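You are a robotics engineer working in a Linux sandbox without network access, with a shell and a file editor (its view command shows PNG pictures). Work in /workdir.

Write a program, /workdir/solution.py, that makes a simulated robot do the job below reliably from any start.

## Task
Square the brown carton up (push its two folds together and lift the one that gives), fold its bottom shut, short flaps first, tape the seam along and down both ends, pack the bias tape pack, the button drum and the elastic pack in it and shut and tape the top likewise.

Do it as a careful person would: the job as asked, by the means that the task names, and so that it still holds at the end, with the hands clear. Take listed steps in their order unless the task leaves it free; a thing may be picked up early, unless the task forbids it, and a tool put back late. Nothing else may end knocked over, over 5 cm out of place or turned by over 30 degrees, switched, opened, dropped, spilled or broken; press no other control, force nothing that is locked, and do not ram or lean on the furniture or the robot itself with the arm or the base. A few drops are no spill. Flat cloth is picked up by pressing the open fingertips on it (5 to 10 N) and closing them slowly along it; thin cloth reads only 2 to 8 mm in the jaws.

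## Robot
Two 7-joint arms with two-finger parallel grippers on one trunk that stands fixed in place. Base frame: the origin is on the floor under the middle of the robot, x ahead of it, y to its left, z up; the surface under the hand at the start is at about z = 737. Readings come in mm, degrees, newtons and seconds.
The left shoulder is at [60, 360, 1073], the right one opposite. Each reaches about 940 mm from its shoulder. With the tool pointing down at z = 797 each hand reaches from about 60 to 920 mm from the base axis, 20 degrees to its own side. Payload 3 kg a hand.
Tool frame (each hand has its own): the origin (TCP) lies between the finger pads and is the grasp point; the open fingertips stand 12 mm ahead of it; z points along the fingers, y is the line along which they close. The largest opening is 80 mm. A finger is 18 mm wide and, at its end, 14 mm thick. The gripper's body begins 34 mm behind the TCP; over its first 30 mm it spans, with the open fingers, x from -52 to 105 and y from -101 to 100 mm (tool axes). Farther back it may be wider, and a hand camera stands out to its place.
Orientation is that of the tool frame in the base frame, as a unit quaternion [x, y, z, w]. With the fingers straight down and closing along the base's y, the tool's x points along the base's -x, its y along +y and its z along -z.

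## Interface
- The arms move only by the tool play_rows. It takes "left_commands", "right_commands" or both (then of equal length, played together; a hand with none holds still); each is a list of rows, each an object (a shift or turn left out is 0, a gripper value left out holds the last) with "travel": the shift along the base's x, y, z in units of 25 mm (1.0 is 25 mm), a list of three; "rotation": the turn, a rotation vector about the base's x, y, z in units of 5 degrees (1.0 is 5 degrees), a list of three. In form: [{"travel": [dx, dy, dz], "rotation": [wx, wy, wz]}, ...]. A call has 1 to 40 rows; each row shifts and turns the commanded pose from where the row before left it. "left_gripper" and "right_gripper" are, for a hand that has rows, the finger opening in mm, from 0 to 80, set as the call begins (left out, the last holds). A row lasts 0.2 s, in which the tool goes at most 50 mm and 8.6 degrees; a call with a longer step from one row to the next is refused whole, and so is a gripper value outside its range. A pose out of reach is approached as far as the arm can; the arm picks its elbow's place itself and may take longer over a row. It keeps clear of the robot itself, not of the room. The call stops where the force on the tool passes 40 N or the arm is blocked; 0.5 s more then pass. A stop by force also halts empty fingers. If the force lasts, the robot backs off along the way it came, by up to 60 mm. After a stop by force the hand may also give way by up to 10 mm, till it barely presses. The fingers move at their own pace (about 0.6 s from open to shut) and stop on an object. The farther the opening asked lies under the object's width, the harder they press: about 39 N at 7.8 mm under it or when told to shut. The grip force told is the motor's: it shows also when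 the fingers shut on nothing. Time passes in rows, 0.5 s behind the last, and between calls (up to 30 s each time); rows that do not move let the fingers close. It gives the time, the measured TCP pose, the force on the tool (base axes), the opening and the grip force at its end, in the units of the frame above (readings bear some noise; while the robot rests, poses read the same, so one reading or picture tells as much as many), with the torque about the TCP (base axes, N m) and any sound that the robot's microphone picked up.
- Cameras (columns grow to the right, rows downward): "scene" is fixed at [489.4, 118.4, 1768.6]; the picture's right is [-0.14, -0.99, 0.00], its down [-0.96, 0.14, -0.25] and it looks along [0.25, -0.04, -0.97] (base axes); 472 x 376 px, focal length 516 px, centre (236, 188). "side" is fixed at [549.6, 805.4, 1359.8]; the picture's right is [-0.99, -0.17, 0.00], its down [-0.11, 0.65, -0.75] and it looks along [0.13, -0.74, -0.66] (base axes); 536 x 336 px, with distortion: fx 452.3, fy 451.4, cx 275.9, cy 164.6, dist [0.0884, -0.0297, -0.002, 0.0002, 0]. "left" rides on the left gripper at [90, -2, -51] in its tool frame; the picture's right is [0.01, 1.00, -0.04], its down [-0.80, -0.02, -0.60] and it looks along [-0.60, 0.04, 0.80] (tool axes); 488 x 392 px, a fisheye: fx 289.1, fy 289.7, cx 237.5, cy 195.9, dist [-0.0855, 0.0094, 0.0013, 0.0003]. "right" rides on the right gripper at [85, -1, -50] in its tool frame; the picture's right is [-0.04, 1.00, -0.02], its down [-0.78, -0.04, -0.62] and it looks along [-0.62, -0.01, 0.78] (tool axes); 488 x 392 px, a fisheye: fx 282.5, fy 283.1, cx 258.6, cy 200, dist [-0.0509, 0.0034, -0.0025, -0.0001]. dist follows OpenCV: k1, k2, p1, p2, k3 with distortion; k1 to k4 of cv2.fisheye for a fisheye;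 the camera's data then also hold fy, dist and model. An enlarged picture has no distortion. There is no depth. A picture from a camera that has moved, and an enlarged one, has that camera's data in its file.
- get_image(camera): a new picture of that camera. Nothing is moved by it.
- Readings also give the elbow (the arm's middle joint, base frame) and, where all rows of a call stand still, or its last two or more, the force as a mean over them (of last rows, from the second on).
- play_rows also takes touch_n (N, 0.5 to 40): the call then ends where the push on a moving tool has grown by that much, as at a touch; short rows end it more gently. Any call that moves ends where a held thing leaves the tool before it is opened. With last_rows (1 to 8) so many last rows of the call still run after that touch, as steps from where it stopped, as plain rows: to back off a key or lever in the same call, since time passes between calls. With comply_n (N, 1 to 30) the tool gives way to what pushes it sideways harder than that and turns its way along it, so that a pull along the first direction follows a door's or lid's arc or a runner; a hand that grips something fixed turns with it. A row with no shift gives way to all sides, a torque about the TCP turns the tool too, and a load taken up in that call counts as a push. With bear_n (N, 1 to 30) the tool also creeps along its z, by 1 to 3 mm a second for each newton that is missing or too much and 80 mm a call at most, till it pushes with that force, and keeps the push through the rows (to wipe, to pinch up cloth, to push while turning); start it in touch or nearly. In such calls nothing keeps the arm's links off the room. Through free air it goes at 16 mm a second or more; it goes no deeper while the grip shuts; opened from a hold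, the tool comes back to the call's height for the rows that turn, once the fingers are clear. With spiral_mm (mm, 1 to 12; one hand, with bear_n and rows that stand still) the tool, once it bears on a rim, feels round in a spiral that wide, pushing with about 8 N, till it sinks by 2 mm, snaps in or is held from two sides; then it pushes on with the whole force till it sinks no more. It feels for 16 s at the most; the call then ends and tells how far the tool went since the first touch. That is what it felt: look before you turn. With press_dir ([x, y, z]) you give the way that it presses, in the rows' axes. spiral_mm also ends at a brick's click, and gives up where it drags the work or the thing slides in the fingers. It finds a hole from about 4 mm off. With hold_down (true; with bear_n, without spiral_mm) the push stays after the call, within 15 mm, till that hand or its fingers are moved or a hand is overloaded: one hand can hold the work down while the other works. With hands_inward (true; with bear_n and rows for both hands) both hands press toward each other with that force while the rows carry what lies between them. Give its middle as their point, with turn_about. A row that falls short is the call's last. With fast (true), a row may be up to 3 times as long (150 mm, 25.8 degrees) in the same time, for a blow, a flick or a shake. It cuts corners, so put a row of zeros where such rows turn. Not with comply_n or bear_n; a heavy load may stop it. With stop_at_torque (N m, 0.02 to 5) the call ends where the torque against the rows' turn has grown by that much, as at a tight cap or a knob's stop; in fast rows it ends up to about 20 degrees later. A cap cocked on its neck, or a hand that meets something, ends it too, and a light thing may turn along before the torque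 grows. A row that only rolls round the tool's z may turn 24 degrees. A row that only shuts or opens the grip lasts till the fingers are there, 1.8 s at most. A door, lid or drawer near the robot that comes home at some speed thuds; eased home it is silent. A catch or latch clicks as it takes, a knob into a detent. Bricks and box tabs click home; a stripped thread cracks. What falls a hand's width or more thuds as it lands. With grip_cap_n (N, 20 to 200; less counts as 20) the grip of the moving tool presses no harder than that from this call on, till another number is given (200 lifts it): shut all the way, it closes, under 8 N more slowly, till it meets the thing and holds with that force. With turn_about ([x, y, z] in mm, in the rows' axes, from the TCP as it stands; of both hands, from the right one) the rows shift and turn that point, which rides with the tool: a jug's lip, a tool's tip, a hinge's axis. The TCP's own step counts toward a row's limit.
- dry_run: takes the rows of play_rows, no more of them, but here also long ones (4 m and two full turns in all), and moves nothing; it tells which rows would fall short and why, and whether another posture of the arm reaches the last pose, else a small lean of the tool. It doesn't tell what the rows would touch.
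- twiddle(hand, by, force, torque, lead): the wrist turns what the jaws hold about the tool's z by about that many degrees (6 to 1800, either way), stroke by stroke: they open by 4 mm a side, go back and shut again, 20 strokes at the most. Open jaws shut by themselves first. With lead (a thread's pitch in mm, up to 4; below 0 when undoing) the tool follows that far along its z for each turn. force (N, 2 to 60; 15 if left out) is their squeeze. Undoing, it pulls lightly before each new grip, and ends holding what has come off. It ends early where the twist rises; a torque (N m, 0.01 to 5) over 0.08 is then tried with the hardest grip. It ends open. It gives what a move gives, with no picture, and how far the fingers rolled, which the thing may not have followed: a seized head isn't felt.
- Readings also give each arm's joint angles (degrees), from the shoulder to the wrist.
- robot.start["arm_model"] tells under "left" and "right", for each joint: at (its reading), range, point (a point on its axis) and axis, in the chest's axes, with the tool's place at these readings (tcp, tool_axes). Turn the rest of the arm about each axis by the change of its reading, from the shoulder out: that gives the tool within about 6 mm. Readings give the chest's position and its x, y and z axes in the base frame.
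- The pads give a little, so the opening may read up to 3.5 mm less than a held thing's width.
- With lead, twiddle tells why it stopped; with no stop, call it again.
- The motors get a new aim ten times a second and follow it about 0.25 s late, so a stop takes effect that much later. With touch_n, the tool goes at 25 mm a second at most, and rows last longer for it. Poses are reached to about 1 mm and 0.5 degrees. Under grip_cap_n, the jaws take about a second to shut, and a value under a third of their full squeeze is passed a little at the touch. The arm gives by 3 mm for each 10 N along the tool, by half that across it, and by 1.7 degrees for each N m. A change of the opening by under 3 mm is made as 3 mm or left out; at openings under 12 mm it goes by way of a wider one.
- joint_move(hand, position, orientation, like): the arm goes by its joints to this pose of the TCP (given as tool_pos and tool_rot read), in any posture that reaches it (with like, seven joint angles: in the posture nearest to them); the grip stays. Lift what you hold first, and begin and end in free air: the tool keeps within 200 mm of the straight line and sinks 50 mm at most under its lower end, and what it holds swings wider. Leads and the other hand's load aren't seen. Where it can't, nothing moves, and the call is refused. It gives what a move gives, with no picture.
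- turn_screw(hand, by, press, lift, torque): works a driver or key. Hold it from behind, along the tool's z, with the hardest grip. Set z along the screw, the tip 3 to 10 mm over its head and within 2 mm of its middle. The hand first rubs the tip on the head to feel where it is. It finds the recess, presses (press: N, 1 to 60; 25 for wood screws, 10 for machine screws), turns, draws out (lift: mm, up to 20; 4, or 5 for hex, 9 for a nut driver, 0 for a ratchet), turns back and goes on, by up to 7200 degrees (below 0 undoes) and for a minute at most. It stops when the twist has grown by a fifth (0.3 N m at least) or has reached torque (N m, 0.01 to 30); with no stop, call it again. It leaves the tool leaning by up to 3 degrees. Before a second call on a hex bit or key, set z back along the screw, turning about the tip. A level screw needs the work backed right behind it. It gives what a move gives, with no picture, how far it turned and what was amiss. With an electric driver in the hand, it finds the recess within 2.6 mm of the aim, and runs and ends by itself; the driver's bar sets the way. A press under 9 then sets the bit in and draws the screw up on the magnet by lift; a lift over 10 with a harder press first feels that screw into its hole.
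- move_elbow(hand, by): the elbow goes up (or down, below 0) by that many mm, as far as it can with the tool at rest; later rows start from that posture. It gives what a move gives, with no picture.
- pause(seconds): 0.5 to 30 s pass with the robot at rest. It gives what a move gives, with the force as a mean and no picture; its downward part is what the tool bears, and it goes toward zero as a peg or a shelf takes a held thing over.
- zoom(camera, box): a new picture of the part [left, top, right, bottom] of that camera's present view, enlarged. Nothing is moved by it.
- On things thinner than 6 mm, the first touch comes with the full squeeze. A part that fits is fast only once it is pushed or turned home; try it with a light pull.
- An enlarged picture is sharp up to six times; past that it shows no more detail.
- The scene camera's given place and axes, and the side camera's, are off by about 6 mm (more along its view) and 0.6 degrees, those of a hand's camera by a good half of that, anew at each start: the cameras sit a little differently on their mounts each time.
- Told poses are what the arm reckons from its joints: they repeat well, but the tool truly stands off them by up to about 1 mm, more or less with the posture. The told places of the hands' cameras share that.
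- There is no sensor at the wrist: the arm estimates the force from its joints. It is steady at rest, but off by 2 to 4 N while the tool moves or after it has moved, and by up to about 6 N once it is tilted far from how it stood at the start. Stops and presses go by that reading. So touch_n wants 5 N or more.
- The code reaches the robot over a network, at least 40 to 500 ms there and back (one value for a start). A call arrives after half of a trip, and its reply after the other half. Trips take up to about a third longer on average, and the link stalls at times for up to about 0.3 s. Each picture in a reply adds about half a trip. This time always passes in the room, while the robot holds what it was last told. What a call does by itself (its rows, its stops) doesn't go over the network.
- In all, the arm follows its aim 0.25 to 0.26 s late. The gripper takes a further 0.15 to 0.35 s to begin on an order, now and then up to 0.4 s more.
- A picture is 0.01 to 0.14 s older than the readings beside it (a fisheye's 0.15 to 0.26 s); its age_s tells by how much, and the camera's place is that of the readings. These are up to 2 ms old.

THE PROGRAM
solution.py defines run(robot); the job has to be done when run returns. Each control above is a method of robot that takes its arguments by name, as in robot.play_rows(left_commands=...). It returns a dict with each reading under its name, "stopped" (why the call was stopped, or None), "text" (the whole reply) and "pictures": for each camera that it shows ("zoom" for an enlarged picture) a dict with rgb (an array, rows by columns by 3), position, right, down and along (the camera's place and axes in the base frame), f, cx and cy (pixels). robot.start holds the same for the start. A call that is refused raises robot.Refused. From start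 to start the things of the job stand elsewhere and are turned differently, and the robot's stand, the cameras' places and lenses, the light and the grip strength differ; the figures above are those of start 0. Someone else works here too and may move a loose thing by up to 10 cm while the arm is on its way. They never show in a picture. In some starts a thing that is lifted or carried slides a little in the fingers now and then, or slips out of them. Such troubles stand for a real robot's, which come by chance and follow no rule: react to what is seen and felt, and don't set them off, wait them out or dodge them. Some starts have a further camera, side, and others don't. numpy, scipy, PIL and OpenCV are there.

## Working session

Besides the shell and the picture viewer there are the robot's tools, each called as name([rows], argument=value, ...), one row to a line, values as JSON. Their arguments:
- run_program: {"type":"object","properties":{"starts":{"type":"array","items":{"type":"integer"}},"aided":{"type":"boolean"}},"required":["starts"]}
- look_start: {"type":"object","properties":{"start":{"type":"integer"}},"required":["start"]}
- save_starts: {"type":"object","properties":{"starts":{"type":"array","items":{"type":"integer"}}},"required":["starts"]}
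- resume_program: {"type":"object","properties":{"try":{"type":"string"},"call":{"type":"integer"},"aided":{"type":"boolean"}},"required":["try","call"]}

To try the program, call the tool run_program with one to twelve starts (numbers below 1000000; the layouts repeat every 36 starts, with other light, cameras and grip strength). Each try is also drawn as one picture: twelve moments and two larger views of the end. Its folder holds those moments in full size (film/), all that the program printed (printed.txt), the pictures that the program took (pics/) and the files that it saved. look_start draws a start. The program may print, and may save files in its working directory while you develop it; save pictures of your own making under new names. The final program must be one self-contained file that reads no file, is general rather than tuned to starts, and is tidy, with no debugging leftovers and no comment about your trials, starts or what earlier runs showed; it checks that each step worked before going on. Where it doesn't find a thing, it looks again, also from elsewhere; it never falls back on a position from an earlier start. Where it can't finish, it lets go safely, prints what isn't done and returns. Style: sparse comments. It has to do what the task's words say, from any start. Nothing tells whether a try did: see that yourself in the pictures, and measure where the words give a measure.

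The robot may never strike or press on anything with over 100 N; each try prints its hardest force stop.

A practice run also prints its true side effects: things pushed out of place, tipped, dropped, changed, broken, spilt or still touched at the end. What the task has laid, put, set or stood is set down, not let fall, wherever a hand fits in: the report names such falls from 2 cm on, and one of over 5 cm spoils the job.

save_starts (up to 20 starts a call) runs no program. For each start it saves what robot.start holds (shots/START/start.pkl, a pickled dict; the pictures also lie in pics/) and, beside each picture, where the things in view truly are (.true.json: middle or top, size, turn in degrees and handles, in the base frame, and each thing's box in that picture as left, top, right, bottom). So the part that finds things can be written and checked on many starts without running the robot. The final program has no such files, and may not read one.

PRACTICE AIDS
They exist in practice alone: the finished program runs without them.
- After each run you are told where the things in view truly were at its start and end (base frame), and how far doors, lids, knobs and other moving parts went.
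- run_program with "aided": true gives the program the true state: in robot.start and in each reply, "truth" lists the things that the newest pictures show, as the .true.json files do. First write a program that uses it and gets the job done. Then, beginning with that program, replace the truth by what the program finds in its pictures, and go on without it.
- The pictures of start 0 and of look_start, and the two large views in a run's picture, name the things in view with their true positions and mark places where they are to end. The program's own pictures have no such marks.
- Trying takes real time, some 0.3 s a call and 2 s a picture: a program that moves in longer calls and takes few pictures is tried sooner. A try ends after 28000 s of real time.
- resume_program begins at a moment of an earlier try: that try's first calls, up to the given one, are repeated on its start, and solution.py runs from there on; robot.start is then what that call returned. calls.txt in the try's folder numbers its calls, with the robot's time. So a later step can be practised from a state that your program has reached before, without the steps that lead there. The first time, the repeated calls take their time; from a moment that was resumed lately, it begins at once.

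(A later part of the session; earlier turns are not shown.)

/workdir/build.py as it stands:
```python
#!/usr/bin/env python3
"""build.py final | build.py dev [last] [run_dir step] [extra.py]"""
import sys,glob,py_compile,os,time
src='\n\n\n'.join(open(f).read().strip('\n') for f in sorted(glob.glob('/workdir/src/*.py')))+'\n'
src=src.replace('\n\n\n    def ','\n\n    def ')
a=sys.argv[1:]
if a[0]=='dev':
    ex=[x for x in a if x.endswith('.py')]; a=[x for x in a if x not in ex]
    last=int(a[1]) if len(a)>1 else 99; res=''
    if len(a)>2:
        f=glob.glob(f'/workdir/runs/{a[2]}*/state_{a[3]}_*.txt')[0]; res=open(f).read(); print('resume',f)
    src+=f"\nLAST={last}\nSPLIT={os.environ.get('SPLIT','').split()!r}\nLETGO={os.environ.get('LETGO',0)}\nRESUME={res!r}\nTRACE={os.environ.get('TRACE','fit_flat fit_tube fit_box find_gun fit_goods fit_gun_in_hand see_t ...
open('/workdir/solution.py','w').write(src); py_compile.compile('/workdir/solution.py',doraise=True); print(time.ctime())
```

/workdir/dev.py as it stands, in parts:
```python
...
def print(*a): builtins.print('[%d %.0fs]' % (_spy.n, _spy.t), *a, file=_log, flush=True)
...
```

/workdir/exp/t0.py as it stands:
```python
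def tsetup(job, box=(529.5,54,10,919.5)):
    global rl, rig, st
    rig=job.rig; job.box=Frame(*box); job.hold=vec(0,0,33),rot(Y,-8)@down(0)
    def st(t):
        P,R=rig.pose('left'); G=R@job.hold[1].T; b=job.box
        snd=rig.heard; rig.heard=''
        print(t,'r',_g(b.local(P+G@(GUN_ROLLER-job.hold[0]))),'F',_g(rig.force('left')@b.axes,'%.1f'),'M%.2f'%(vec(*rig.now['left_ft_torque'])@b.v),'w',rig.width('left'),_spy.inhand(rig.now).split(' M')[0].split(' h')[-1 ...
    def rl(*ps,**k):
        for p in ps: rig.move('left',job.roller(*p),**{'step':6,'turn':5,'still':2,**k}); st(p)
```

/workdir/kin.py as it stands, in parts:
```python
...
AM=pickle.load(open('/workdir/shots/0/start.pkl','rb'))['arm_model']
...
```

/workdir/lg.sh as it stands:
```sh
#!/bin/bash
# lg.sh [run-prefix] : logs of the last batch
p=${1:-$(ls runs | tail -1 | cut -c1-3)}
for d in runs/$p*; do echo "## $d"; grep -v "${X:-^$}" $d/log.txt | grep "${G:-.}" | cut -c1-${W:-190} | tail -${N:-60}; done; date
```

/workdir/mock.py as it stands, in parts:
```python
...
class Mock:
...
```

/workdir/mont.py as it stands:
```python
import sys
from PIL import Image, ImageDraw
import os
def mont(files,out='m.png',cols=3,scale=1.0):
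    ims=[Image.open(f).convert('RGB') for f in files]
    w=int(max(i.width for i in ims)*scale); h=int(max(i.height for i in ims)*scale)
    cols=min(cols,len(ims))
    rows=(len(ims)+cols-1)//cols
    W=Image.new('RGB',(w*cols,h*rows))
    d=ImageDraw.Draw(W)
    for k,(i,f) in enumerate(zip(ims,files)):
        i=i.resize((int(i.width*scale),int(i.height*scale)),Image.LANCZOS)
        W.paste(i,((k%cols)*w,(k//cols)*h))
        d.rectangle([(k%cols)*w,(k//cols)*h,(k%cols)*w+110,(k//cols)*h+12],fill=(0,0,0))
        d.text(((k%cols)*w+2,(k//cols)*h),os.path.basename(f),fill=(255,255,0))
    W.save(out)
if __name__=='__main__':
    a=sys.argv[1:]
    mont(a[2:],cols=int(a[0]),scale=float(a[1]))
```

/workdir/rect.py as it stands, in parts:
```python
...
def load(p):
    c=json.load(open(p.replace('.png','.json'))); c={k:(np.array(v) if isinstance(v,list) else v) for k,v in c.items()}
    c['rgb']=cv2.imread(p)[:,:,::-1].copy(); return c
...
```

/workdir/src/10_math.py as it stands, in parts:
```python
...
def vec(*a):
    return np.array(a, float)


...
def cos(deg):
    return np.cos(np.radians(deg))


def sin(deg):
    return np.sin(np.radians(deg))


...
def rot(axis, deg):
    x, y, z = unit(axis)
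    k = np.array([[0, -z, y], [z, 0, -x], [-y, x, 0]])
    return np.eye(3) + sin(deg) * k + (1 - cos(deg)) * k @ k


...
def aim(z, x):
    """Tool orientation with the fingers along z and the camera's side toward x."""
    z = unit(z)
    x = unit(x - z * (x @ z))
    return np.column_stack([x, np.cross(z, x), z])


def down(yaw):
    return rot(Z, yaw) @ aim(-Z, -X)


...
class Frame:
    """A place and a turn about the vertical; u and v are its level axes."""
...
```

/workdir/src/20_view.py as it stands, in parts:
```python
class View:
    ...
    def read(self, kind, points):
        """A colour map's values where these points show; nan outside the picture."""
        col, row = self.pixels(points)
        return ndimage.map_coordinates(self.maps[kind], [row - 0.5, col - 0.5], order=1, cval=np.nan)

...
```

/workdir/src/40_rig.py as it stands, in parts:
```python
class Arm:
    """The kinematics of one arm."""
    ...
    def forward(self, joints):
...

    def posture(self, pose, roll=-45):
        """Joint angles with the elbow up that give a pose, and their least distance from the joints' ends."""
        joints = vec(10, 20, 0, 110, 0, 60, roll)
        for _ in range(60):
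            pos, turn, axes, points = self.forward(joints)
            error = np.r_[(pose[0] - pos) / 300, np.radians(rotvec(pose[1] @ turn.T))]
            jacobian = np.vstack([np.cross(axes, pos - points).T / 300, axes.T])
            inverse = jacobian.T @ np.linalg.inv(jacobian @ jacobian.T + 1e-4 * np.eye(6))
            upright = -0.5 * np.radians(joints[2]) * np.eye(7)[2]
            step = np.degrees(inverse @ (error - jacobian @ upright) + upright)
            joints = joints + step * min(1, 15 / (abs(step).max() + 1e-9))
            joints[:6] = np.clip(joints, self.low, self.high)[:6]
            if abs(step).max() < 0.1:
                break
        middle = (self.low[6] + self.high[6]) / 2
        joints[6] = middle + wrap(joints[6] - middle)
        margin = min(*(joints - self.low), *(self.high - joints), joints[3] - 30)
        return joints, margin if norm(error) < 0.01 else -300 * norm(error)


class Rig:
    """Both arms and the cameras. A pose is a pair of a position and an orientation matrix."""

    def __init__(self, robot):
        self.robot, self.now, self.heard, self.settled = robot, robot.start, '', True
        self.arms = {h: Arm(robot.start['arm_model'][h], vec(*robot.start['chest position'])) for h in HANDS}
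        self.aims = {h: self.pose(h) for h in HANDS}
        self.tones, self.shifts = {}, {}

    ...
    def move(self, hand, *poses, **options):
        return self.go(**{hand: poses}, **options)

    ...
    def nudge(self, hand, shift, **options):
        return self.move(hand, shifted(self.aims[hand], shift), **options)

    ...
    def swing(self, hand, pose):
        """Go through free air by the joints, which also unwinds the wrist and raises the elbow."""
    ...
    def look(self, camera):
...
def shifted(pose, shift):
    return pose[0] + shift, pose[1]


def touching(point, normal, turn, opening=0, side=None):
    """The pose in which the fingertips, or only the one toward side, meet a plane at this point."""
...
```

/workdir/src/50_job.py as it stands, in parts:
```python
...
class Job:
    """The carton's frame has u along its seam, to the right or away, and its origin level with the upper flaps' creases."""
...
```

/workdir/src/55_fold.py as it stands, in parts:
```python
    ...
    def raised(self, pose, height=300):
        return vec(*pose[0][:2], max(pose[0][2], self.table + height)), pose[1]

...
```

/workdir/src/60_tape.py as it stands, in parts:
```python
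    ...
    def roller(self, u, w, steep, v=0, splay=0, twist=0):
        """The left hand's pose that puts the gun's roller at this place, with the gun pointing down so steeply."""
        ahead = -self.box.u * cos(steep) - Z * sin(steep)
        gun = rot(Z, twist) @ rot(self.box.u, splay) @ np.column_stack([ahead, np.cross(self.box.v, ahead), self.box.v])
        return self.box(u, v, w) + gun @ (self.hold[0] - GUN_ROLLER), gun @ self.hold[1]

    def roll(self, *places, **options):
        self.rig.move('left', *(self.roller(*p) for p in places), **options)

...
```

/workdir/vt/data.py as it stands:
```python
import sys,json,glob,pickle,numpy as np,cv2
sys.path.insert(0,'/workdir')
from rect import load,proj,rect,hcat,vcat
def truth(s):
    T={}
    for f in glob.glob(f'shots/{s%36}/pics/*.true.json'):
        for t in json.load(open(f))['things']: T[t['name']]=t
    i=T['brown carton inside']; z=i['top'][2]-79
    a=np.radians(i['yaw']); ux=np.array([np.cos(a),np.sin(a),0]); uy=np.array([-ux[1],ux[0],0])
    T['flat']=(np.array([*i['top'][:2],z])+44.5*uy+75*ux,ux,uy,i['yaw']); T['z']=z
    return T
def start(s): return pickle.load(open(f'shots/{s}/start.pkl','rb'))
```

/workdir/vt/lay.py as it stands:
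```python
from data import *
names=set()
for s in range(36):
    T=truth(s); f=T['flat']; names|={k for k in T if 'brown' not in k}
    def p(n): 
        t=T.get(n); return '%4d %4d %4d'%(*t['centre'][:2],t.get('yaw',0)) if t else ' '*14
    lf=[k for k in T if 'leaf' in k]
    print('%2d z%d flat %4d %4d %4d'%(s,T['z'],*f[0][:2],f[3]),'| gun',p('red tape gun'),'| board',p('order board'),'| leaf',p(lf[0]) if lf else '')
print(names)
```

```bash
cd /workdir && grep -c "rip" runs/0[1-4]*/printed.txt runs/0[1-4]*/log.txt 2>/dev/null | grep -v ":0"; for r in $(grep -l "snap" runs/0[1-4]*/printed.txt runs/0[1-4]*/log.txt 2>/dev/null); do echo "## $r"; grep -B9 -m1 "snap" $r | cut -c1-170; done | tail -60
```

```text
runs/045_start37/printed.txt:1
runs/017_start0/log.txt:8
runs/019_start0/log.txt:1
runs/021_start0/log.txt:4
runs/022_start0/log.txt:10
runs/023_start0/log.txt:4
runs/024_start0/log.txt:1
runs/027_start0/log.txt:15
runs/028_start0/log.txt:2
runs/031_start0/log.txt:2
runs/032_start0/log.txt:1
runs/044_start0/log.txt:1
runs/044_start37/log.txt:1
runs/044_start38/log.txt:1
runs/044_start39/log.txt:1
runs/048_start50/log.txt:1
## runs/023_start0/log.txt
(123, 4, 38) roller [119.5   1.7   4.2] F [ 3.3  2.8 -6.3] M-0.15 21.9 box [ -6.4 -75.7 -46. ]
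(123, -10, 36) roller [119.6   1.6  -8.8] F [ 3.1  3.8 -5.9] M-0.19 21.9 box [ -6.4 -75.7 -46. ]
(120, -30, 34) roller [116.8   1.2 -28.9] F [ 3.2  1.4 -4.9] M-0.05 21.9 box [ -9.5 -76.5 -46. ]
(117, -50, 34) roller [113.6   0.5 -48.9] F [ 3.1  3.  -7.3] M-0.05 21.9 box [-12.5 -76.4 -46. ]
(117, -50, 45) roller [113.    0.3 -50. ] F [ 3.9  2.9 -7. ] M-0.11 21.9 box [-13.5 -76.3 -46. ]
(117, -50, 55) roller [113.2   0.5 -51.2] F [ 3.5  0.8 -6.3] M-0.05 21.9 box [-15.4 -76.2 -46. ]
(117, -50, 65) roller [111.7   1.1 -52.1] F [ 3.8  2.6 -7.9] M-0.04 21.9 box [-26.5 -76.4 -46. ]
(117, -50, 75) roller [110.9   0.5 -52.8] F [ 4.   2.2 -6.7] M0.02 21.9 box [-42.5 -76.4 -46. ]
(140, -50, 75) roller [135.8   0.1 -53.3] F [ 0.5  3.3 -6.7] M-0.03 21.9 box [-42.5 -76.4 -46. ]
   >> heard: snap
## runs/027_start0/log.txt
(130, -62, 60) roller [113.3  -0.6 -43.4] F [ 8.6 -1.6 24.9] M3.46 FR [ 0.4 -0.7 16.2] 35.1 box [ -2.2 -77.7 -46. ]
   >> heard: rip | stopped in row 6 (left hand): the force on the tool passed its limit at 40 N (the readings are from after the stop); the commanded pose is now the meas
(135, -70, 70) roller [106.6  -0.8 -42.7] F [ 4.3 -0.9  7.4] M1.37 FR [ 1.  -0.7  2.8] 37.5 box [ -1.4 -78.8 -46. ]
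   >> stopped in row 4 (left hand): the force on the tool passed its limit at 46 N (the readings are from after the stop); the commanded pose is now the measured one
(138, -80, 80) roller [ 96.2  -3.8 -33.6] F [ 4.  -1.  10.4] M1.60 FR [ 3.6  0.8 -2.2] 35.4 box [ -1.4 -78.8 -46. ]
   >> stopped in row 4 (left hand): the force on the tool passed its limit at 45 N (the readings are from after the stop); the commanded pose is now the measured one
(145, -90, 85) roller [ 89.4  -4.  -30.4] F [ 2.7 -2.  11.3] M1.88 FR [ 2.4 -0.7 -0.7] 34.8 box [ -1.6 -79.8 -46. ]
   >> stopped in row 4 (left hand): the force on the tool passed its limit at 49 N (the readings are from after the stop); the commanded pose is now the measured one
(170, -80, 85) roller [ 98.5  -4.9 -29.7] F [ 3.8  1.5 12.2] M2.11 FR [ 2.9 -2.8 -1.5] 35.4 box [ -1.6 -79.8 -46. ]
   >> heard: rip, rip, snap
## runs/028_start0/log.txt
   >> heard: rip
(122, -30, 38) roller [127.1   2.6 -37.7] F [ 9.1 -2.6  0. ] M-1.01 FR [-1.2 -1.  17.2] 21.9
(122, -50, 38) roller [127.2   2.2 -57.8] F [ 8.  -0.9  0.4] M-0.93 FR [-1.2 -1.  17.1] 21.9
 t232 L 811,160,993 F 8.0,0.7,0.4 R 608,56,930 F -1.0,-1.2,17.1 W87 B[90 90 90 90] T[? 0 0 2] c 581,28,864 y12 t90
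[ -0.6  48.1   2.4  80.3  96.4  78.9 101.6] [ 10.   31.9  24.9 103.5  32.4  39.7 -95.5]
(124, -55, 50) roller [131.    2.5 -60.3] F [16.  -1.5 -0.5] M-0.90 FR [-1.6 -1.1 17.3] 21.9
(130, -62, 60) roller [141.3   3.2 -60.9] F [23.1 -1.  11.5] M-1.08 FR [-5.4 -0.6 17.3] 22.2
   >> stopped in row 4 (left hand): the force on the tool passed its limit at 40 N (the readings are from after the stop); the commanded pose is now the measured one
(135, -70, 70) roller [148.    2.1 -60.5] F [ 6.1 -1.  -3.3] M-0.29 FR [ 2.4 -0.7  1.1] 22.2
   >> heard: snap
## runs/029_start0/log.txt
(145, -58, 45) roller [139.6   0.8 -56.7] F [ 3.4 -0.6 -2.7] M-0.36 FR [-1.  -0.7 16.9] 21.9
(165, -58, 55) roller [159.4   0.5 -57. ] F [ 5.2 -1.8 -2.2] M-0.41 FR [-0.8 -0.9 16.9] 21.9
(185, -58, 65) roller [179.    0.1 -58.3] F [ 4.5 -1.1 -2.4] M-0.25 FR [-0.9 -0.9 17. ] 21.9
(200, -58, 72) roller [193.8   0.6 -58.8] F [ 5.8 -2.4 -2.6] M-0.28 FR [-0.8 -0.8 16.9] 21.9
(215, -58, 80) roller [209.3   0.9 -59.2] F [ 6.8 -0.4 -2.2] M-0.22 FR [-0.8 -0.8 16.9] 21.9
   >> heard: snap
## runs/030_start0/log.txt
(145, -58, 45) roller [139.6   0.8 -56.7] F [ 3.4 -0.6 -2.7] M-0.36 FR [-1.  -0.7 16.9] 21.9
(165, -58, 55) roller [159.4   0.5 -57. ] F [ 5.2 -1.8 -2.2] M-0.41 FR [-0.8 -0.9 16.9] 21.9
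(185, -58, 65) roller [179.    0.1 -58.3] F [ 4.5 -1.1 -2.4] M-0.25 FR [-0.9 -0.9 17. ] 21.9
(200, -58, 72) roller [193.8   0.6 -58.8] F [ 5.8 -2.4 -2.6] M-0.28 FR [-0.8 -0.8 16.9] 21.9
(215, -58, 80) roller [209.1   0.2 -59.1] F [ 6.2 -0.7 -2.2] M-0.22 FR [-0.7 -0.8 16.8] 21.9
   >> heard: snap
```

```bash
cd /workdir && grep -E "roller|heard" runs/027_start0/log.txt | sed -E 's/ FR \[[^]]*\]//; s/ box.*//; s/ +/ /g' | tr '\n' ' ' | sed 's/ (/\n(/g' | cut -c1-100 | head -34; echo; grep -E "roller|heard" runs/028_start0/log.txt | sed -E 's/ FR \[[^]]*\]//; s/ box.*//; s/ +/ /g' | tr '\n' ' ' | sed 's/ (/\n(/g' | cut -c1-100 | head -10; ls runs/029*/pics runs/030*/pics runs/031*/pics runs/032*/pics 2>/dev/null | grep png | head
```

```text
near roller [-139.2 1.5 -49.1] F [ 5.4 -1. -1.9] M-0.22 21.9
(-120, -50, 85) roller [-125.5 0.6 -50.1] F [-0.8 -0. -1.2] M0.45 21.9  >> heard: rip
(-120, -20, 85) roller [-125.3 1.2 -20.4] F [-0. -0.5 -3.5] M0.41 21.9  >> heard: rip
(-120, 3, 85) roller [-125.2 1.1 2.9] F [ 1.6 -0.8 -2.9] M0.33 21.9
(-119, 12, 85) roller [-119.9 0.5 12.6] F [ 2.6 -2.7 -3.4] M-0.08 21.9
(-114, 18, 90) roller [-113.7 -0. 18.8] F [ 4.4 -2.4 -1. ] M-0.25 21.9  >> heard: rip
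(-100, 18, 95) roller [-99.5 0.7 19.6] F [ 5. -2.6 2.9] M-0.39 21.9  >> heard: rip
(-95, 14, 100) roller [-91.9 0.2 19.5] F [ 6.3 -1.4 11.1] M-0.88 21.9  >> heard: rip
(-70, 13, 100) roller [-67.6 -0.5 19.5] F [ 2.2 -1.8 11.2] M-0.78 21.9  >> heard: rip
(-50, 13, 100) roller [-47.3 -0.9 19.5] F [ 2.2 -2.8 12.3] M-0.78 21.9  >> heard: rip
(-10, 13, 100) roller [-7.9 -0.5 19.3] F [ 2.2 -1.6 10.9] M-0.84 21.9  >> heard: rip, rip
(40, 13, 95) roller [42.3 -0.2 19.4] F [ 1. -2. 12.5] M-0.66 21.9  >> heard: rip
(80, 13, 90) roller [81.7 -0.1 19.7] F [ 3.1 -1.3 12.5] M-0.55 21.9  >> heard: rip
(108, 14, 80) roller [106.4 -0.2 19.7] F [ 2.5 -0.7 13. ] M0.02 21.9
(108, 14, 60) roller [104.8 0.3 19.4] F [ 4.5 -1.4 9.1] M0.22 21.9
(110, 15, 40) roller [106.8 0.6 18.6] F [ 2.7 -1.5 5.8] M0.50 21.9
(118, 12, 40) roller [114.6 1.4 18.3] F [ 3.2 -1.8 6.3] M0.63 21.9
(121, 4, 40) roller [117.4 0.8 16.1] F [ 7.2 -1.9 15. ] M1.03 22.2
(120, -10, 40) roller [113.9 0.8 0.9] F [ 6.8 -1.9 13.5] M1.27 24.3  >> heard: rip
(120, -30, 40) roller [112.7 0.4 -17.2] F [ 7. -2.3 13.4] M1.69 27.0  >> heard: rip
(120, -50, 40) roller [111. 0.5 -35.2] F [ 6.1 -1.9 16.4] M2.08 29.7
(124, -55, 50) roller [112. 0.2 -39.4] F [ 8.2 -1.7 16.9] M2.44 32.1  >> heard: rip
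(130, -62, 60) roller [113.3 -0.6 -43.4] F [ 8.6 -1.6 24.9] M3.46 35.1  >> heard: rip | stopped in r
(left hand): the force on the tool passed its limit at 40 N
(the readings are from after the stop); the commanded pose is now the measured one
(135, -70, 70) roller [106.6 -0.8 -42.7] F [ 4.3 -0.9 7.4] M1.37 37.5
(138, -80, 80) roller [ 96.2 -3.8 -33.6] F [ 4. -1. 10.4] M1.60 35.4
(145, -90, 85) roller [ 89.4 -4. -30.4] F [ 2.7 -2. 11.3] M1.88 34.8
(170, -80, 85) roller [ 98.5 -4.9 -29.7] F [ 3.8 1.5 12.2] M2.11 35.4  >> heard: rip, rip, snap
(220, 0, 85) roller [231.9 0.7 -0.3] F [ 5.2 -0.4 -3.7] M-0.22 21.9 

(108, 14, 60) roller [106. 0.1 18.8] F [ 5.7 -0.8 19.3] M0.72 21.9
(110, 15, 40) roller [105.7 0.3 16.2] F [ 1.7 -1. 8.2] M0.88 22.2
(120, 17, 40) roller [119.9 0.5 14.6] F [ 5. -1.9 4.4] M0.19 22.2
(131, 14, 38) roller [132.3 1.2 7.2] F [ 4.2 -1.3 -2.8] M-0.35 21.9
(133, 0, 38) roller [134.7 1.3 -6.5] F [ 4.4 -1.6 -0.1] M-0.46 21.9
(130, -8, 38) roller [131.3 1. -15.4] F [ 6.3 -1.7 -1. ] M-0.40 21.9  >> heard: rip
(122, -10, 38) roller [127.6 1.7 -18.2] F [10. -2.4 -0.6] M-0.98 21.9  >> heard: rip
(122, -30, 38) roller [127.1 2.6 -37.7] F [ 9.1 -2.6 0. ] M-1.01 21.9
(122, -50, 38) roller [127.2 2.2 -57.8] F [ 8. -0.9 0.4] M-0.93 21.9
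(124, -55, 50) roller [131. 2.5 -60.3] F [16. -1.5 -0.5] M-0.90 21.9
219_left.png
220_side.png
225_scene.png
228_scene.png
229_zoom.png
231_scene.png
235_scene.png
236_left.png
237_right.png
226_scene.png
```

```bash
cd /workdir && ls runs/029*/pics/*.png runs/030*/pics/*.png | tail -9; python3 mont.py 2 1.3 runs/030*/pics/236_left.png runs/030*/pics/237_right.png; cat > exp/t7.py <<'E'
def extra(job):
    tsetup(job,(530.8,54.5,10,920)); job.hold=vec(12,0,33),rot(Y,-16)@down(0); box=job.box
    mv=lambda *ps,**k: job.roll(*ps,**k)
    rig.aims['right']=touching(box(30, -56, -3), Z, aim(box.v * sin(35) - Z * cos(35), -box.v))
    S=36
    for w in (-10,-28,-38):
      for u in (114,106):
        mv((u+90,w,S),(u,w,S),(135,w,S),step=48,still=3); r='rip' in rig.heard; st(('tap',u,w))
        if r: break
    mv((145, -58, 45), (185, -58, 65), (230, -58, 85), step=12, turn=6); st('cut')
    rig.nudge('right', Z * 30, step=15)
    rig.move('right', job.raised(shifted(rig.aims['right'], -box.v * 150)))
    mv((230, -58, 90,200), step=20, turn=6)
    rig.swing('right',(box(190,-60,90),down(box.yaw+150))); rig.look('right')
E
./build.py dev 6 052_start37 6 exp/t0.py exp/t7.py
```

```text
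runs/030_start0/pics/219_left.png
runs/030_start0/pics/220_side.png
runs/030_start0/pics/225_scene.png
runs/030_start0/pics/228_scene.png
runs/030_start0/pics/229_zoom.png
runs/030_start0/pics/231_scene.png
runs/030_start0/pics/235_scene.png
runs/030_start0/pics/236_left.png
runs/030_start0/pics/237_right.png
resume /workdir/runs/052_start37/state_6_100.txt
Mon Jan  4 12:22:34 2027ls: cannot access 'runs/029*/pics/*.png': No such file or directory
```

View /workdir/m.png

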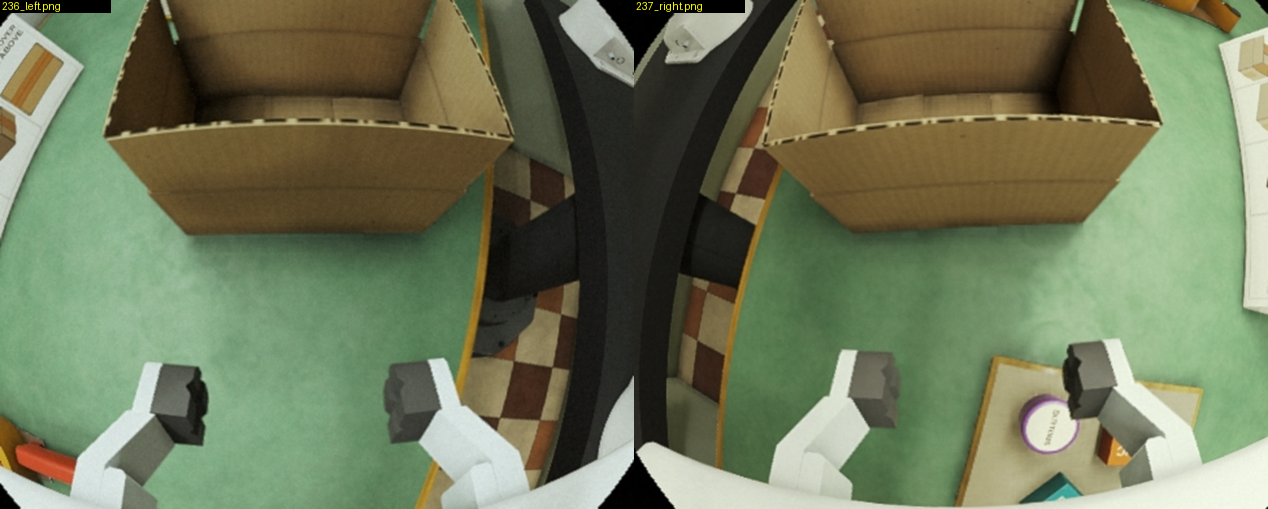

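resume_program(try="058_start37", call=135, aided=true)

```text
start 37: the program ran to its end; ended at 273 s after 1 calls; force stops 0; side effects: post carton front bottom is still touched; tape gun is still touched; picture: runs/060_start37/film.png
truly, at the start (base frame, mm): brown carton middle [611.0, 144.0, 749.0], turned -97.0 degrees; bias tape pack middle [610.0, -323.0, 774.0], turned -122.0 degrees; brown carton inside top [567.0, 149.0, 825.0], turned -97.0 degrees; button drum middle [553.0, -251.0, 775.0], turned 112.0 degrees; elastic pack middle [667.0, -256.0, 773.0], turned 54.0 degrees; red tape gun middle [578.0, 400.0, 776.0], turned 20.0 degrees; brown carton left wall middle [615.0, 178.0, 755.0], turned to 2.0 degrees (shut 90.0, open 0.0); brown carton left bottom flap middle [531.0, 188.0, 755.0], turned to 0.0 degrees (shut 90.0, open 0.0); brown carton left top flap middle [700.0, 169.0, 755.0], turned to 0.0 degrees (shut 90.0, open 0.0); brown carton front bottom flap middle [523.0, 154.0, 749.0], turned to 0.0 degrees (shut 90.0, open 0.0); brown carton front top flap middle [700.0, 133.0, 749.0], turned to 0.0 degrees (shut 90.0, open 0.0); order board middle [614.0, -286.0, 753.0], turned -92.0 degrees; brown carton back wall middle [594.0, -5.0, 758.0], turned to 178.0 degrees (shut 90.0, open 0.0); brown carton back bottom flap middle [506.0, 5.0, 758.0], turned to 0.0 degrees (shut 90.0, open 0.0); carton leaflet middle [874.0, 40.0, 880.0], turned -100.0 degrees; small yellow t-shirt middle [473.0, -529.0, 797.0], its own corners (two of the hem, then the upper outer ends) [[484.0, -608.0, 767.0], [470.0, -536.0, 767.0], [568.0, -473.0, 767.0], [401.0, -590.0, 767.0]], the middle of its top edge [490.0, -444.0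, 771.0], 20% lying open
truly, at the end (base frame, mm): brown carton middle [541.0, -22.0, 873.0], turned 10.0 degrees; bias tape pack middle [610.0, -323.0, 774.0], turned -122.0 degrees; brown carton inside top [528.0, 54.0, 918.0], turned 10.0 degrees; button drum middle [553.0, -251.0, 775.0], turned 112.0 degrees; elastic pack middle [667.0, -256.0, 773.0], turned 54.0 degrees; brown carton front bottom flap middle [535.0, 16.0, 924.0], turned to 90.3 degrees (shut 90.0, open 0.0); red tape gun middle [775.0, 98.0, 1034.0], turned -170.0 degrees; brown carton right bottom flap middle [604.0, 68.0, 920.0], turned to 90.0 degrees (shut 90.0, open 0.0); brown carton back bottom flap middle [528.0, 93.0, 924.0], turned to 90.3 degrees (shut 90.0, open 0.0); brown carton left bottom flap middle [459.0, 40.0, 920.0], turned to 90.0 degrees (shut 90.0, open 0.0); brown carton right wall middle [641.0, 74.0, 873.0], turned to 87.4 degrees (shut 90.0, open 0.0); brown carton back wall middle [521.0, 131.0, 873.0], turned to 92.6 degrees (shut 90.0, open 0.0); brown carton front top flap middle [541.0, -22.0, 785.0], turned to -0.8 degrees (shut 90.0, open 0.0); brown carton left wall middle [421.0, 35.0, 873.0], turned to 87.4 degrees (shut 90.0, open 0.0); brown carton right top flap middle [641.0, 73.0, 789.0], turned to -0.0 degrees (shut 90.0, open 0.0); brown carton back top flap middle [521.0, 129.0, 785.0], turned to 2.0 degrees (shut 90.0, open 0.0)
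truly, parts that move: brown carton left wall turns from 90 (shut) to 0 (open) degrees: 2 at the start, 2 to 87.4 on the way, 87.4 at the end; brown carton left bottom flap turns from 90 (shut) to 0 (open) degrees: 0 at the start, 0 to 90 on the way, 90 at the end; brown carton left top flap turns from 90 (shut) to 0 (open) degrees: 0 at the start, 0 to 0 on the way, 0 at the end; brown carton front bottom flap turns from 90 (shut) to 0 (open) degrees: 0 at the start, 0 to 90.3 on the way, 90.3 at the end; brown carton front top flap turns from 90 (shut) to 0 (open) degrees: 0 at the start, -0.8 to 0 on the way, -0.8 at the end; brown carton back wall turns from 90 (shut) to 0 (open) degrees: 178 at the start, 92.6 to 178 on the way, 92.6 at the end; brown carton back bottom flap turns from 90 (shut) to 0 (open) degrees: 0 at the start, 0 to 90.3 on the way, 90.3 at the end; brown carton right bottom flap turns from 90 (shut) to 0 (open) degrees: 90 at the start, 90 to 90 on the way, 90 at the end
```

```bash
cd /workdir && ./lg.sh
```

```text
## runs/060_start37
[100 272s] DIVERGED left [476.9 109.5 976.7] [ 790.9  105.1 1039. ]
[100 272s] DIVERGED right [577.1  63.7 932. ] [568.2   6.1 940.5]
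[101 273s] >> roll left hand out of reach, approached as far as the arm can: row 1 (row 1: joint 7 at its end (1 is at the shoulder); short by 11.0 mm and 0.0 degrees)
[101 273s] .py", line 489, in move
    return self.go(**{hand: poses}, **options)
           ~~~~~~~^^^^^^^^^^^^^^^^^^^^^^^^^^^^
  File "solution.py", line 1180, in _split
    if not f or n < 2: return _go(self, left, right, **k)
                              ~~~^^^^^^^^^^^^^^^^^^^^^^^^
  File "solution.py", line 485, in go
    raise Failed('a pose is out of reach')
<run_path>.Failed: a pose is out of reach
[101 273s] END real 2 s
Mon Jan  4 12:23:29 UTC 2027
```

```bash
cd /workdir && sed -i 's/mv((u+90,w,S),(u,w,S),(135,w,S),step=48,still=3)/mv((u+47,w,S),(u+47,w,S),(u,w,S),(u,w,S),(135,w,S),step=48,still=3)/; s/S=36/S=37/' exp/t7.py && ./build.py dev 6 052_start37 6 exp/t0.py exp/t7.py
```

```text
resume /workdir/runs/052_start37/state_6_100.txt
Mon Jan  4 12:23:35 2027
```

resume_program(try="058_start37", call=135, aided=true)

```text
start 37: the program ran to its end; ended at 297 s after 13 calls; force stops 0; side effects: tape gun is still touched; picture: runs/061_start37/film.png
truly, at the start (base frame, mm): brown carton middle [611.0, 144.0, 749.0], turned -97.0 degrees; bias tape pack middle [610.0, -323.0, 774.0], turned -122.0 degrees; brown carton inside top [567.0, 149.0, 825.0], turned -97.0 degrees; button drum middle [553.0, -251.0, 775.0], turned 112.0 degrees; elastic pack middle [667.0, -256.0, 773.0], turned 54.0 degrees; red tape gun middle [578.0, 400.0, 776.0], turned 20.0 degrees; brown carton left wall middle [615.0, 178.0, 755.0], turned to 2.0 degrees (shut 90.0, open 0.0); brown carton left bottom flap middle [531.0, 188.0, 755.0], turned to 0.0 degrees (shut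 90.0, open 0.0); brown carton left top flap middle [700.0, 169.0, 755.0], turned to 0.0 degrees (shut 90.0, open 0.0); brown carton front bottom flap middle [523.0, 154.0, 749.0], turned to 0.0 degrees (shut 90.0, open 0.0); brown carton front top flap middle [700.0, 133.0, 749.0], turned to 0.0 degrees (shut 90.0, open 0.0); order board middle [614.0, -286.0, 753.0], turned -92.0 degrees; brown carton back wall middle [594.0, -5.0, 758.0], turned to 178.0 degrees (shut 90.0, open 0.0); brown carton back bottom flap middle [506.0, 5.0, 758.0], turned to 0.0 degrees (shut 90.0, open 0.0); carton leaflet middle [874.0, 40.0, 880.0], turned -100.0 degrees; small yellow t-shirt middle [473.0, -529.0, 797.0], its own corners (two of the hem, then the upper outer ends) [[484.0, -608.0, 767.0], [470.0, -536.0, 767.0], [568.0, -473.0, 767.0], [401.0, -590.0, 767.0]], the middle of its top edge [490.0, -444.0, 771.0], 20% lying open
truly, at the end (base frame, mm): brown carton middle [542.0, -22.0, 873.0], turned 10.0 degrees; bias tape pack middle [610.0, -323.0, 774.0], turned -122.0 degrees; brown carton inside top [528.0, 53.0, 918.0], turned 10.0 degrees; button drum middle [553.0, -251.0, 775.0], turned 112.0 degrees; elastic pack middle [667.0, -256.0, 773.0], turned 54.0 degrees; red tape gun middle [674.0, 284.0, 998.0], turned 101.0 degrees; brown carton right bottom flap middle [604.0, 68.0, 920.0], turned to 90.0 degrees (shut 90.0, open 0.0); brown carton right wall middle [642.0, 73.0, 873.0], turned to 87.5 degrees (shut 90.0, open 0.0); brown carton front bottom flap middle [535.0, 15.0, 924.0], turned to 90.3 degrees (shut 90.0, open 0.0); brown carton back bottom flap middle [528.0, 92.0, 924.0], turned to 90.3 degrees (shut 90.0, open 0.0); carton leaflet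 middle [874.0, 40.0, 880.0], turned -100.0 degrees; brown carton right top flap middle [642.0, 73.0, 789.0], turned to -0.0 degrees (shut 90.0, open 0.0); brown carton back wall middle [521.0, 130.0, 873.0], turned to 92.5 degrees (shut 90.0, open 0.0); brown carton left bottom flap middle [459.0, 40.0, 920.0], turned to 90.0 degrees (shut 90.0, open 0.0); brown carton front top flap middle [542.0, -23.0, 785.0], turned to -0.5 degrees (shut 90.0, open 0.0); brown carton back top flap middle [521.0, 129.0, 785.0], turned to 1.6 degrees (shut 90.0, open 0.0)
truly, parts that move: brown carton left wall turns from 90 (shut) to 0 (open) degrees: 2 at the start, 2 to 87.5 on the way, 87.5 at the end; brown carton left bottom flap turns from 90 (shut) to 0 (open) degrees: 0 at the start, 0 to 90 on the way, 90 at the end; brown carton left top flap turns from 90 (shut) to 0 (open) degrees: 0 at the start, 0 to 0 on the way, 0 at the end; brown carton front bottom flap turns from 90 (shut) to 0 (open) degrees: 0 at the start, 0 to 90.3 on the way, 90.3 at the end; brown carton front top flap turns from 90 (shut) to 0 (open) degrees: 0 at the start, -0.8 to 0 on the way, -0.5 at the end; brown carton back wall turns from 90 (shut) to 0 (open) degrees: 178 at the start, 92.5 to 178 on the way, 92.5 at the end; brown carton back bottom flap turns from 90 (shut) to 0 (open) degrees: 0 at the start, 0 to 90.3 on the way, 90.3 at the end; brown carton right bottom flap turns from 90 (shut) to 0 (open) degrees: 90 at the start, 90 to 90 on the way, 90 at the end
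```

```bash
cd /workdir && ./lg.sh; cp runs/061*/pics/*right.png m.png
```

```text
## runs/061_start37
[100 272s] DIVERGED left [476.9 109.5 976.7] [ 790.9  105.1 1039. ]
[100 272s] DIVERGED right [577.1  63.7 932. ] [568.2   6.1 940.5]
[101 274s] ('tap', 114, -10) r 135,-0,-10 F -0.7,0.6,-5.7 M-0.04 w 23.4 61,5,-13 piv15 pry6    532,54,873 y10
[102 276s] ('tap', 106, -10) r 135,-0,-10 F -1.7,0.2,-5.5 M-0.09 w 23.7 60,6,-11 piv15 pry5    531,54,873 y10
[103 279s] ('tap', 114, -28) r 135,-0,-28 F -0.8,-0.2,-4.7 M0.14 w 23.9 59,6,-11 piv14 pry4    532,54,873 y10
[104 281s] ('tap', 106, -28) r 135,-1,-28 F 0.2,-0.2,-5.2 M0.14 w 24.7 59,9,-10 piv13 pry2    532,54,873 y10
[105 283s] ('tap', 114, -38) r 136,-1,-38 F -0.8,-0.4,-6.4 M0.04 w 24.2 59,8,-11 piv14 pry3    532,54,873 y10
[106 285s] ('tap', 106, -38) r 135,-1,-38 F -1.0,0.3,-5.3 M0.02 w 24.2 59,7,-10 piv14 pry4    532,54,873 y10
[107 288s] cut r 229,-0,-58 F -0.0,0.5,-5.0 M0.02 w 22.1 58,-0,-11 piv14 pry10  SNAP  532,54,873 y10
[113 297s] END real 43 s
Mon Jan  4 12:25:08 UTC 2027
```

View /workdir/m.png

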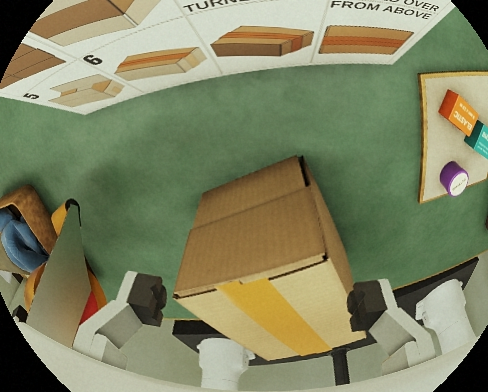

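```bash
cd /workdir && cat > k8.py <<'E'
from mock import *
j=Job(Mock()); j.hold=vec(12,0,33),rot(Y,-16)@down(0); A=j.rig.arms['left']
for T in ((450,20),(480,20),(450,80),(480,80),(510,80),(480,140),(510,140),(510,200),(540,200)):
  for yaw in (20,28,36):
    o=''
    for rim in (173,99.5):
      j.box=Frame(*T,yaw,740+rim)
      r=[A.posture(j.roller(*p),60) for p in ((-140,-36,80),(-135,25,82),(-107,19,88),(0,19,90),(105,19,90),(140,20,30),(124,-12,12),(124,-40,12))]
      qs=np.array([x[0] for x in r]); o+=' | m %3.0f j2 %3.0f j4 %3.0f j6 %3.0f j5 %3.0f j7 %3.0f %3.0f %3.0f'%(min(x[1] for x in r[:5]),qs[:,1].min(),qs[:,3].max(),qs[:,5].min(),qs[:,4].max(),*qs[-3:,6])
    print(T,yaw,o,'end',j.box(405,0,0)[:2])
E
python3 k8.py; python3 -c "
import kin; print(kin.AM['left']['range'])"; cd vt; python3 lay.py | cut -c1-4,28-200 | head -36; ls
```

```text
(450, 20) 20  | m  16 j2 -30 j4 158 j6  24 j5 145 j7 111 121 119 | m  14 j2 -22 j4 160 j6  35 j5 150 j7 104 116 115 end [831. 159.]
(450, 20) 28  | m   1 j2 -26 j4 154 j6  19 j5 163 j7 107 117 115 | m -10 j2 -18 j4 157 j6  31 j5 164 j7 100 111 109 end [808. 210.]
(450, 20) 36  | m -85 j2 -22 j4 150 j6  18 j5 164 j7 104 112 110 | m -98 j2 -15 j4 154 j6  31 j5 164 j7  96 106 104 end [778. 258.]
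(480, 20) 20  | m  18 j2 -27 j4 156 j6  27 j5 139 j7 113 124 123 | m  17 j2 -18 j4 157 j6  37 j5 145 j7 107 120 118 end [861. 159.]
(480, 20) 28  | m   7 j2 -23 j4 151 j6  21 j5 157 j7 110 120 117 | m   4 j2 -15 j4 154 j6  32 j5 160 j7 103 114 113 end [838. 210.]
(480, 20) 36  | m -57 j2 -19 j4 147 j6  18 j5 164 j7 106 115 112 | m -69 j2 -12 j4 150 j6  30 j5 164 j7  98 109 107 end [808. 258.]
(450, 80) 20  | m   7 j2 -42 j4 167 j6  26 j5 134 j7 111 121 119 | m   5 j2 -32 j4 169 j6  37 j5 141 j7 104 116 115 end [831. 219.]
(450, 80) 28  | m  11 j2 -36 j4 163 j6  19 j5 152 j7 108 117 115 | m   7 j2 -28 j4 166 j6  32 j5 157 j7 101 112 110 end [808. 270.]
(450, 80) 36  | m -34 j2 -31 j4 159 j6  17 j5 164 j7 105 113 111 | m -50 j2 -24 j4 162 j6  30 j5 164 j7  97 107 105 end [778. 318.]
(480, 80) 20  | m  10 j2 -37 j4 164 j6  30 j5 129 j7 113 124 123 | m   9 j2 -27 j4 165 j6  40 j5 136 j7 107 120 118 end [861. 219.]
(480, 80) 28  | m  14 j2 -32 j4 160 j6  22 j5 147 j7 110 120 118 | m  12 j2 -24 j4 162 j6  34 j5 152 j7 103 115 113 end [838. 270.]
(480, 80) 36  | m  -4 j2 -28 j4 156 j6  18 j5 164 j7 106 116 113 | m -21 j2 -20 j4 159 j6  31 j5 164 j7  99 110 108 end [808. 318.]
(510, 80) 20  | m  14 j2 -32 j4 160 j6  34 j5 125 j7 116 128 126 | m  13 j2 -23 j4 161 j6  43 j5 132 j7 110 124 122 end [891. 219.]
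(510, 80) 28  | m  17 j2 -28 j4 157 j6  25 j5 142 j7 112 123 121 | m  15 j2 -20 j4 159 j6  36 j5 147 j7 106 118 117 end [868. 270.]
(510, 80) 36  | m   5 j2 -24 j4 152 j6  20 j5 159 j7 109 118 116 | m   1 j2 -16 j4 155 j6  32 j5 163 j7 102 113 111 end [838. 318.]
(480, 140) 20  | m   2 j2 -48 j4 172 j6  37 j5 116 j7 113 125 123 | m   2 j2 -36 j4 172 j6  45 j5 124 j7 107 120 119 end [861. 279.]
(480, 140) 28  | m   6 j2 -43 j4 168 j6  25 j5 134 j7 110 121 119 | m   4 j2 -33 j4 170 j6  36 j5 141 j7 104 116 114 end [838. 330.]
(480, 140) 36  | m  10 j2 -37 j4 164 j6  18 j5 153 j7 107 117 115 | m   7 j2 -29 j4 167 j6  31 j5 157 j7 100 111 109 end [808. 378.]
(510, 140) 20  | m   7 j2 -41 j4 167 j6  42 j5 113 j7 116 128 127 | m   6 j2 -30 j4 168 j6  48 j5 121 j7 110 124 123 end [891. 279.]
(510, 140) 28  | m  10 j2 -38 j4 164 j6  30 j5 130 j7 113 124 122 | m   8 j2 -28 j4 166 j6  39 j5 137 j7 107 119 118 end [868. 330.]
(510, 140) 36  | m  14 j2 -33 j4 160 j6  22 j5 147 j7 109 120 117 | m  11 j2 -24 j4 163 j6  34 j5 153 j7 103 114 113 end [838. 378.]
(510, 200) 20  | m   2 j2 -48 j4 172 j6  53 j5 100 j7 117 129 128 | m   2 j2 -36 j4 172 j6  56 j5 108 j7 111 125 124 end [891. 339.]
(510, 200) 28  | m   3 j2 -47 j4 171 j6  38 j5 116 j7 113 125 123 | m   3 j2 -35 j4 171 j6  45 j5 124 j7 107 121 119 end [868. 390.]
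(510, 200) 36  | m   6 j2 -42 j4 168 j6  26 j5 133 j7 110 121 119 | m   5 j2 -32 j4 169 j6  37 j5 140 j7 104 116 114 end [838. 438.]
(540, 200) 20  | m   7 j2 -40 j4 167 j6  55 j5 100 j7 120 134 132 | m   7 j2 -29 j4 167 j6  58 j5 107 j7 115 130 130 end [921. 339.]
(540, 200) 28  | m   8 j2 -40 j4 166 j6  41 j5 114 j7 116 129 127 | m   7 j2 -29 j4 167 j6  48 j5 122 j7 111 125 123 end [898. 390.]
(540, 200) 36  | m  11 j2 -36 j4 163 j6  30 j5 131 j7 113 124 122 | m   9 j2 -27 j4 165 j6  39 j5 137 j7 107 119 118 end [868. 438.]
[[-164.0, 164.0], [-99.0, 99.0], [-164.0, 164.0], [6.0, 174.0], [-164.0, 164.0], [-33.0, 179.0], [-209.0, 119.0]]
bench.py
col.py
col2.py
data.py
flat.py
gun.py
items.py
lay.py
pads.npy
pads.py
pads2.py
plan.py
show.pyTraceback (most recent call last):
  File "/workdir/vt/lay.py", line 4, in <module>
    T=truth(s); f=T['flat']; names|={k for k in T if 'brown' not in k}
  File "/workdir/vt/data.py", line 8, in truth
    i=T['brown carton inside']; z=i['top'][2]-79
      ~^^^^^^^^^^^^^^^^^^^^^^^
KeyError: 'brown carton inside'
```

```bash
cd /workdir/vt && cat data.py; ls ../shots | wc -l; python3 - <<'E'
import json,glob
for s in range(36):
    T={}
    for f in glob.glob(f'../shots/{s}/pics/*.true.json'):
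        d=json.load(open(f)); d=d if isinstance(d,list) else d.get('things',d)
        for t in d: T[t['name']]=t
    def p(n):
        t=T.get(n); return '%d,%d,%d'%(*t['centre'][:2],t.get('yaw',0)) if t else '-'
    print(s,'G',p('red tape gun'),'B',p('order board'),'L',p('carton leaflet'),end=' | ' if s%3<2 else '\n')
print(T['carton leaflet'],T['order board'].get('size'))
E
```

```text
import sys,json,glob,pickle,numpy as np,cv2
sys.path.insert(0,'/workdir')
from rect import load,proj,rect,hcat,vcat
def truth(s):
    T={}
    for f in glob.glob(f'shots/{s%36}/pics/*.true.json'):
        for t in json.load(open(f))['things']: T[t['name']]=t
    i=T['brown carton inside']; z=i['top'][2]-79
    a=np.radians(i['yaw']); ux=np.array([np.cos(a),np.sin(a),0]); uy=np.array([-ux[1],ux[0],0])
    T['flat']=(np.array([*i['top'][:2],z])+44.5*uy+75*ux,ux,uy,i['yaw']); T['z']=z
    return T
def start(s): return pickle.load(open(f'shots/{s}/start.pkl','rb'))
36
0 G - B 725,-175,-99 L - | 1 G 578,400,20 B 614,-286,-92 L - | 2 G - B 679,-182,-90 L -
3 G - B 714,-169,-86 L - | 4 G 703,429,3 B 527,-178,177 L - | 5 G 767,497,25 B 777,-176,-89 L -
6 G - B 650,-166,-100 L - | 7 G - B 747,-138,-112 L - | 8 G 593,606,-13 B 609,-53,-71 L -
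9 G 606,396,11 B 635,-209,-167 L 918,193,-89 | 10 G 738,436,-22 B 566,-271,-91 L - | 11 G - B 832,-79,95 L -
12 G 772,321,8 B - L - | 13 G - B 748,-200,17 L - | 14 G 619,475,0 B 636,-179,83 L 914,172,-97
15 G - B 663,-59,-170 L - | 16 G - B 678,-106,82 L - | 17 G - B 536,-91,168 L -
18 G 697,437,-7 B 611,-231,-95 L - | 19 G 686,508,2 B 667,-172,-85 L - | 20 G - B - L -
21 G - B 642,-113,103 L - | 22 G 651,482,8 B 735,-190,89 L - | 23 G 769,409,-6 B 755,-229,-100 L -
24 G - B 727,-110,74 L - | 25 G 655,319,0 B 563,-326,-105 L - | 26 G - B 778,-189,-91 L -
27 G - B 723,-213,-93 L - | 28 G - B 673,-158,-152 L - | 29 G - B 678,-104,-107 L -
30 G 803,425,-3 B 678,-231,-85 L - | 31 G - B 718,-119,-135 L - | 32 G 684,489,10 B 684,-179,84 L -
33 G - B 640,-252,-101 L - | 34 G - B 673,-150,91 L - | 35 G 650,494,16 B 629,-143,-161 L -Traceback (most recent call last):
  File "<stdin>", line 10, in <module>
KeyError: 'carton leaflet'
```

```bash
cd /workdir && cat > k9.py <<'E'
from mock import *
import re
s=open('src/40_rig.py').read().split('class Rig')[0].replace('roll=-45)','roll=-45,j3=0)').replace('np.radians(joints[2])','np.radians(joints[2]-j3)'); exec(s)
j=Job(Mock()); j.hold=vec(12,0,33),rot(Y,-16)@down(0); A=Arm(S['arm_model']['left'],vec(*S['chest position']))
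for T,yaw in (((530,55),10),((500,80),18),((490,80),25)):
  j.box=Frame(*T,yaw,740+173)
  for j3 in (-80,-60,-40,-20,0,20,40,60,80):
    q,m=A.posture(j.roller(124,-20,12),100,j3); print(T,yaw,j3,q,round(m),A.forward(q)[3][3])
E
python3 k9.py
```

```text
(530, 55) 10 -80 [  35.   90.  -78.   60.  164.  118. -205.] -5 [ 365.  243. 1054.]
(530, 55) 10 -60 [  30.   79.  -60.   58.  141.  113. -213.] -4 [ 370.  260. 1093.]
(530, 55) 10 -40 [  23.   71.  -40.   57.  120.  106. -219.] -10 [ 375.  286. 1118.]
(530, 55) 10 -20 [  13.   66.  -20.   56.  102.   98. -221.] -12 [ 378.  314. 1131.]
(530, 55) 10 0 [   3.   64.    0.   55.   86.   90. -221.] -12 [ 380.  341. 1135.]
(530, 55) 10 20 [  -7.   66.   20.   56.   69.   83. -220.] -11 [ 381.  370. 1131.]
(530, 55) 10 40 [ -16.   71.   40.   57.   52.   75. -217.] -8 [ 381.  398. 1119.]
(530, 55) 10 60 [ -24.   79.   60.   59.   30.   69. -211.] -2 [ 379.  425. 1092.]
(530, 55) 10 80 [ -29.   92.   80.   60.    5.   65. -201.] 7 [ 375.  443. 1048.]
(500, 80) 18 -80 [  46.   88.  -79.   88.  164.  127. -208.] 0 [ 338.  188. 1069.]
(500, 80) 18 -60 [  38.   68.  -59.   85.  134.  117. -223.] -14 [ 347.  226. 1152.]
(500, 80) 18 -40 [ 26.  56. -40.  84. 114. 106. 130.] -11 [ 351.  275. 1196.]
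(500, 80) 18 -20 [ 13.  50. -20.  83. 100.  96. 128.] -9 [ 352.  322. 1215.]
(500, 80) 18 0 [ -1.  49.   0.  83.  88.  87. 127.] -8 [ 351.  366. 1221.]
(500, 80) 18 20 [-15.  50.  20.  83.  76.  78. 128.] -9 [ 350.  411. 1215.]
(500, 80) 18 40 [-29.  56.  40.  84.  62.  68. 132.] -13 [ 347.  456. 1196.]
(500, 80) 18 60 [ -40.   68.   59.   86.   41.   57. -221.] -12 [ 341.  506. 1152.]
(500, 80) 18 80 [ -49.   90.   79.   88.    6.   49. -203.] 6 [ 329.  545. 1060.]
(490, 80) 25 -80 [  51.   86.  -78.  101.  164.  128. -210.] -1 [ 321.  164. 1078.]
(490, 80) 25 -60 [ 41.  62. -59.  98. 131. 115. 132.] -13 [ 331.  218. 1186.]
(490, 80) 25 -40 [ 27.  49. -40.  96. 114. 103. 126.] -7 [ 333.  278. 1233.]
(490, 80) 25 -20 [ 12.  43. -20.  96. 102.  92. 123.] -4 [ 332.  329. 1252.]
(490, 80) 25 0 [ -4.  41.   0.  95.  92.  83. 122.] -3 [ 329.  376. 1257.]
(490, 80) 25 20 [-19.  43.  20.  95.  82.  74. 122.] -3 [ 326.  422. 1252.]
(490, 80) 25 40 [-34.  49.  40.  96.  70.  64. 125.] -6 [ 322.  473. 1233.]
(490, 80) 25 60 [-48.  62.  59.  98.  51.  51. 131.] -12 [ 314.  532. 1187.]
(490, 80) 25 80 [ -58.   85.   78.  101.   13.   39. -208.] 1 [ 297.  584. 1081.]
```

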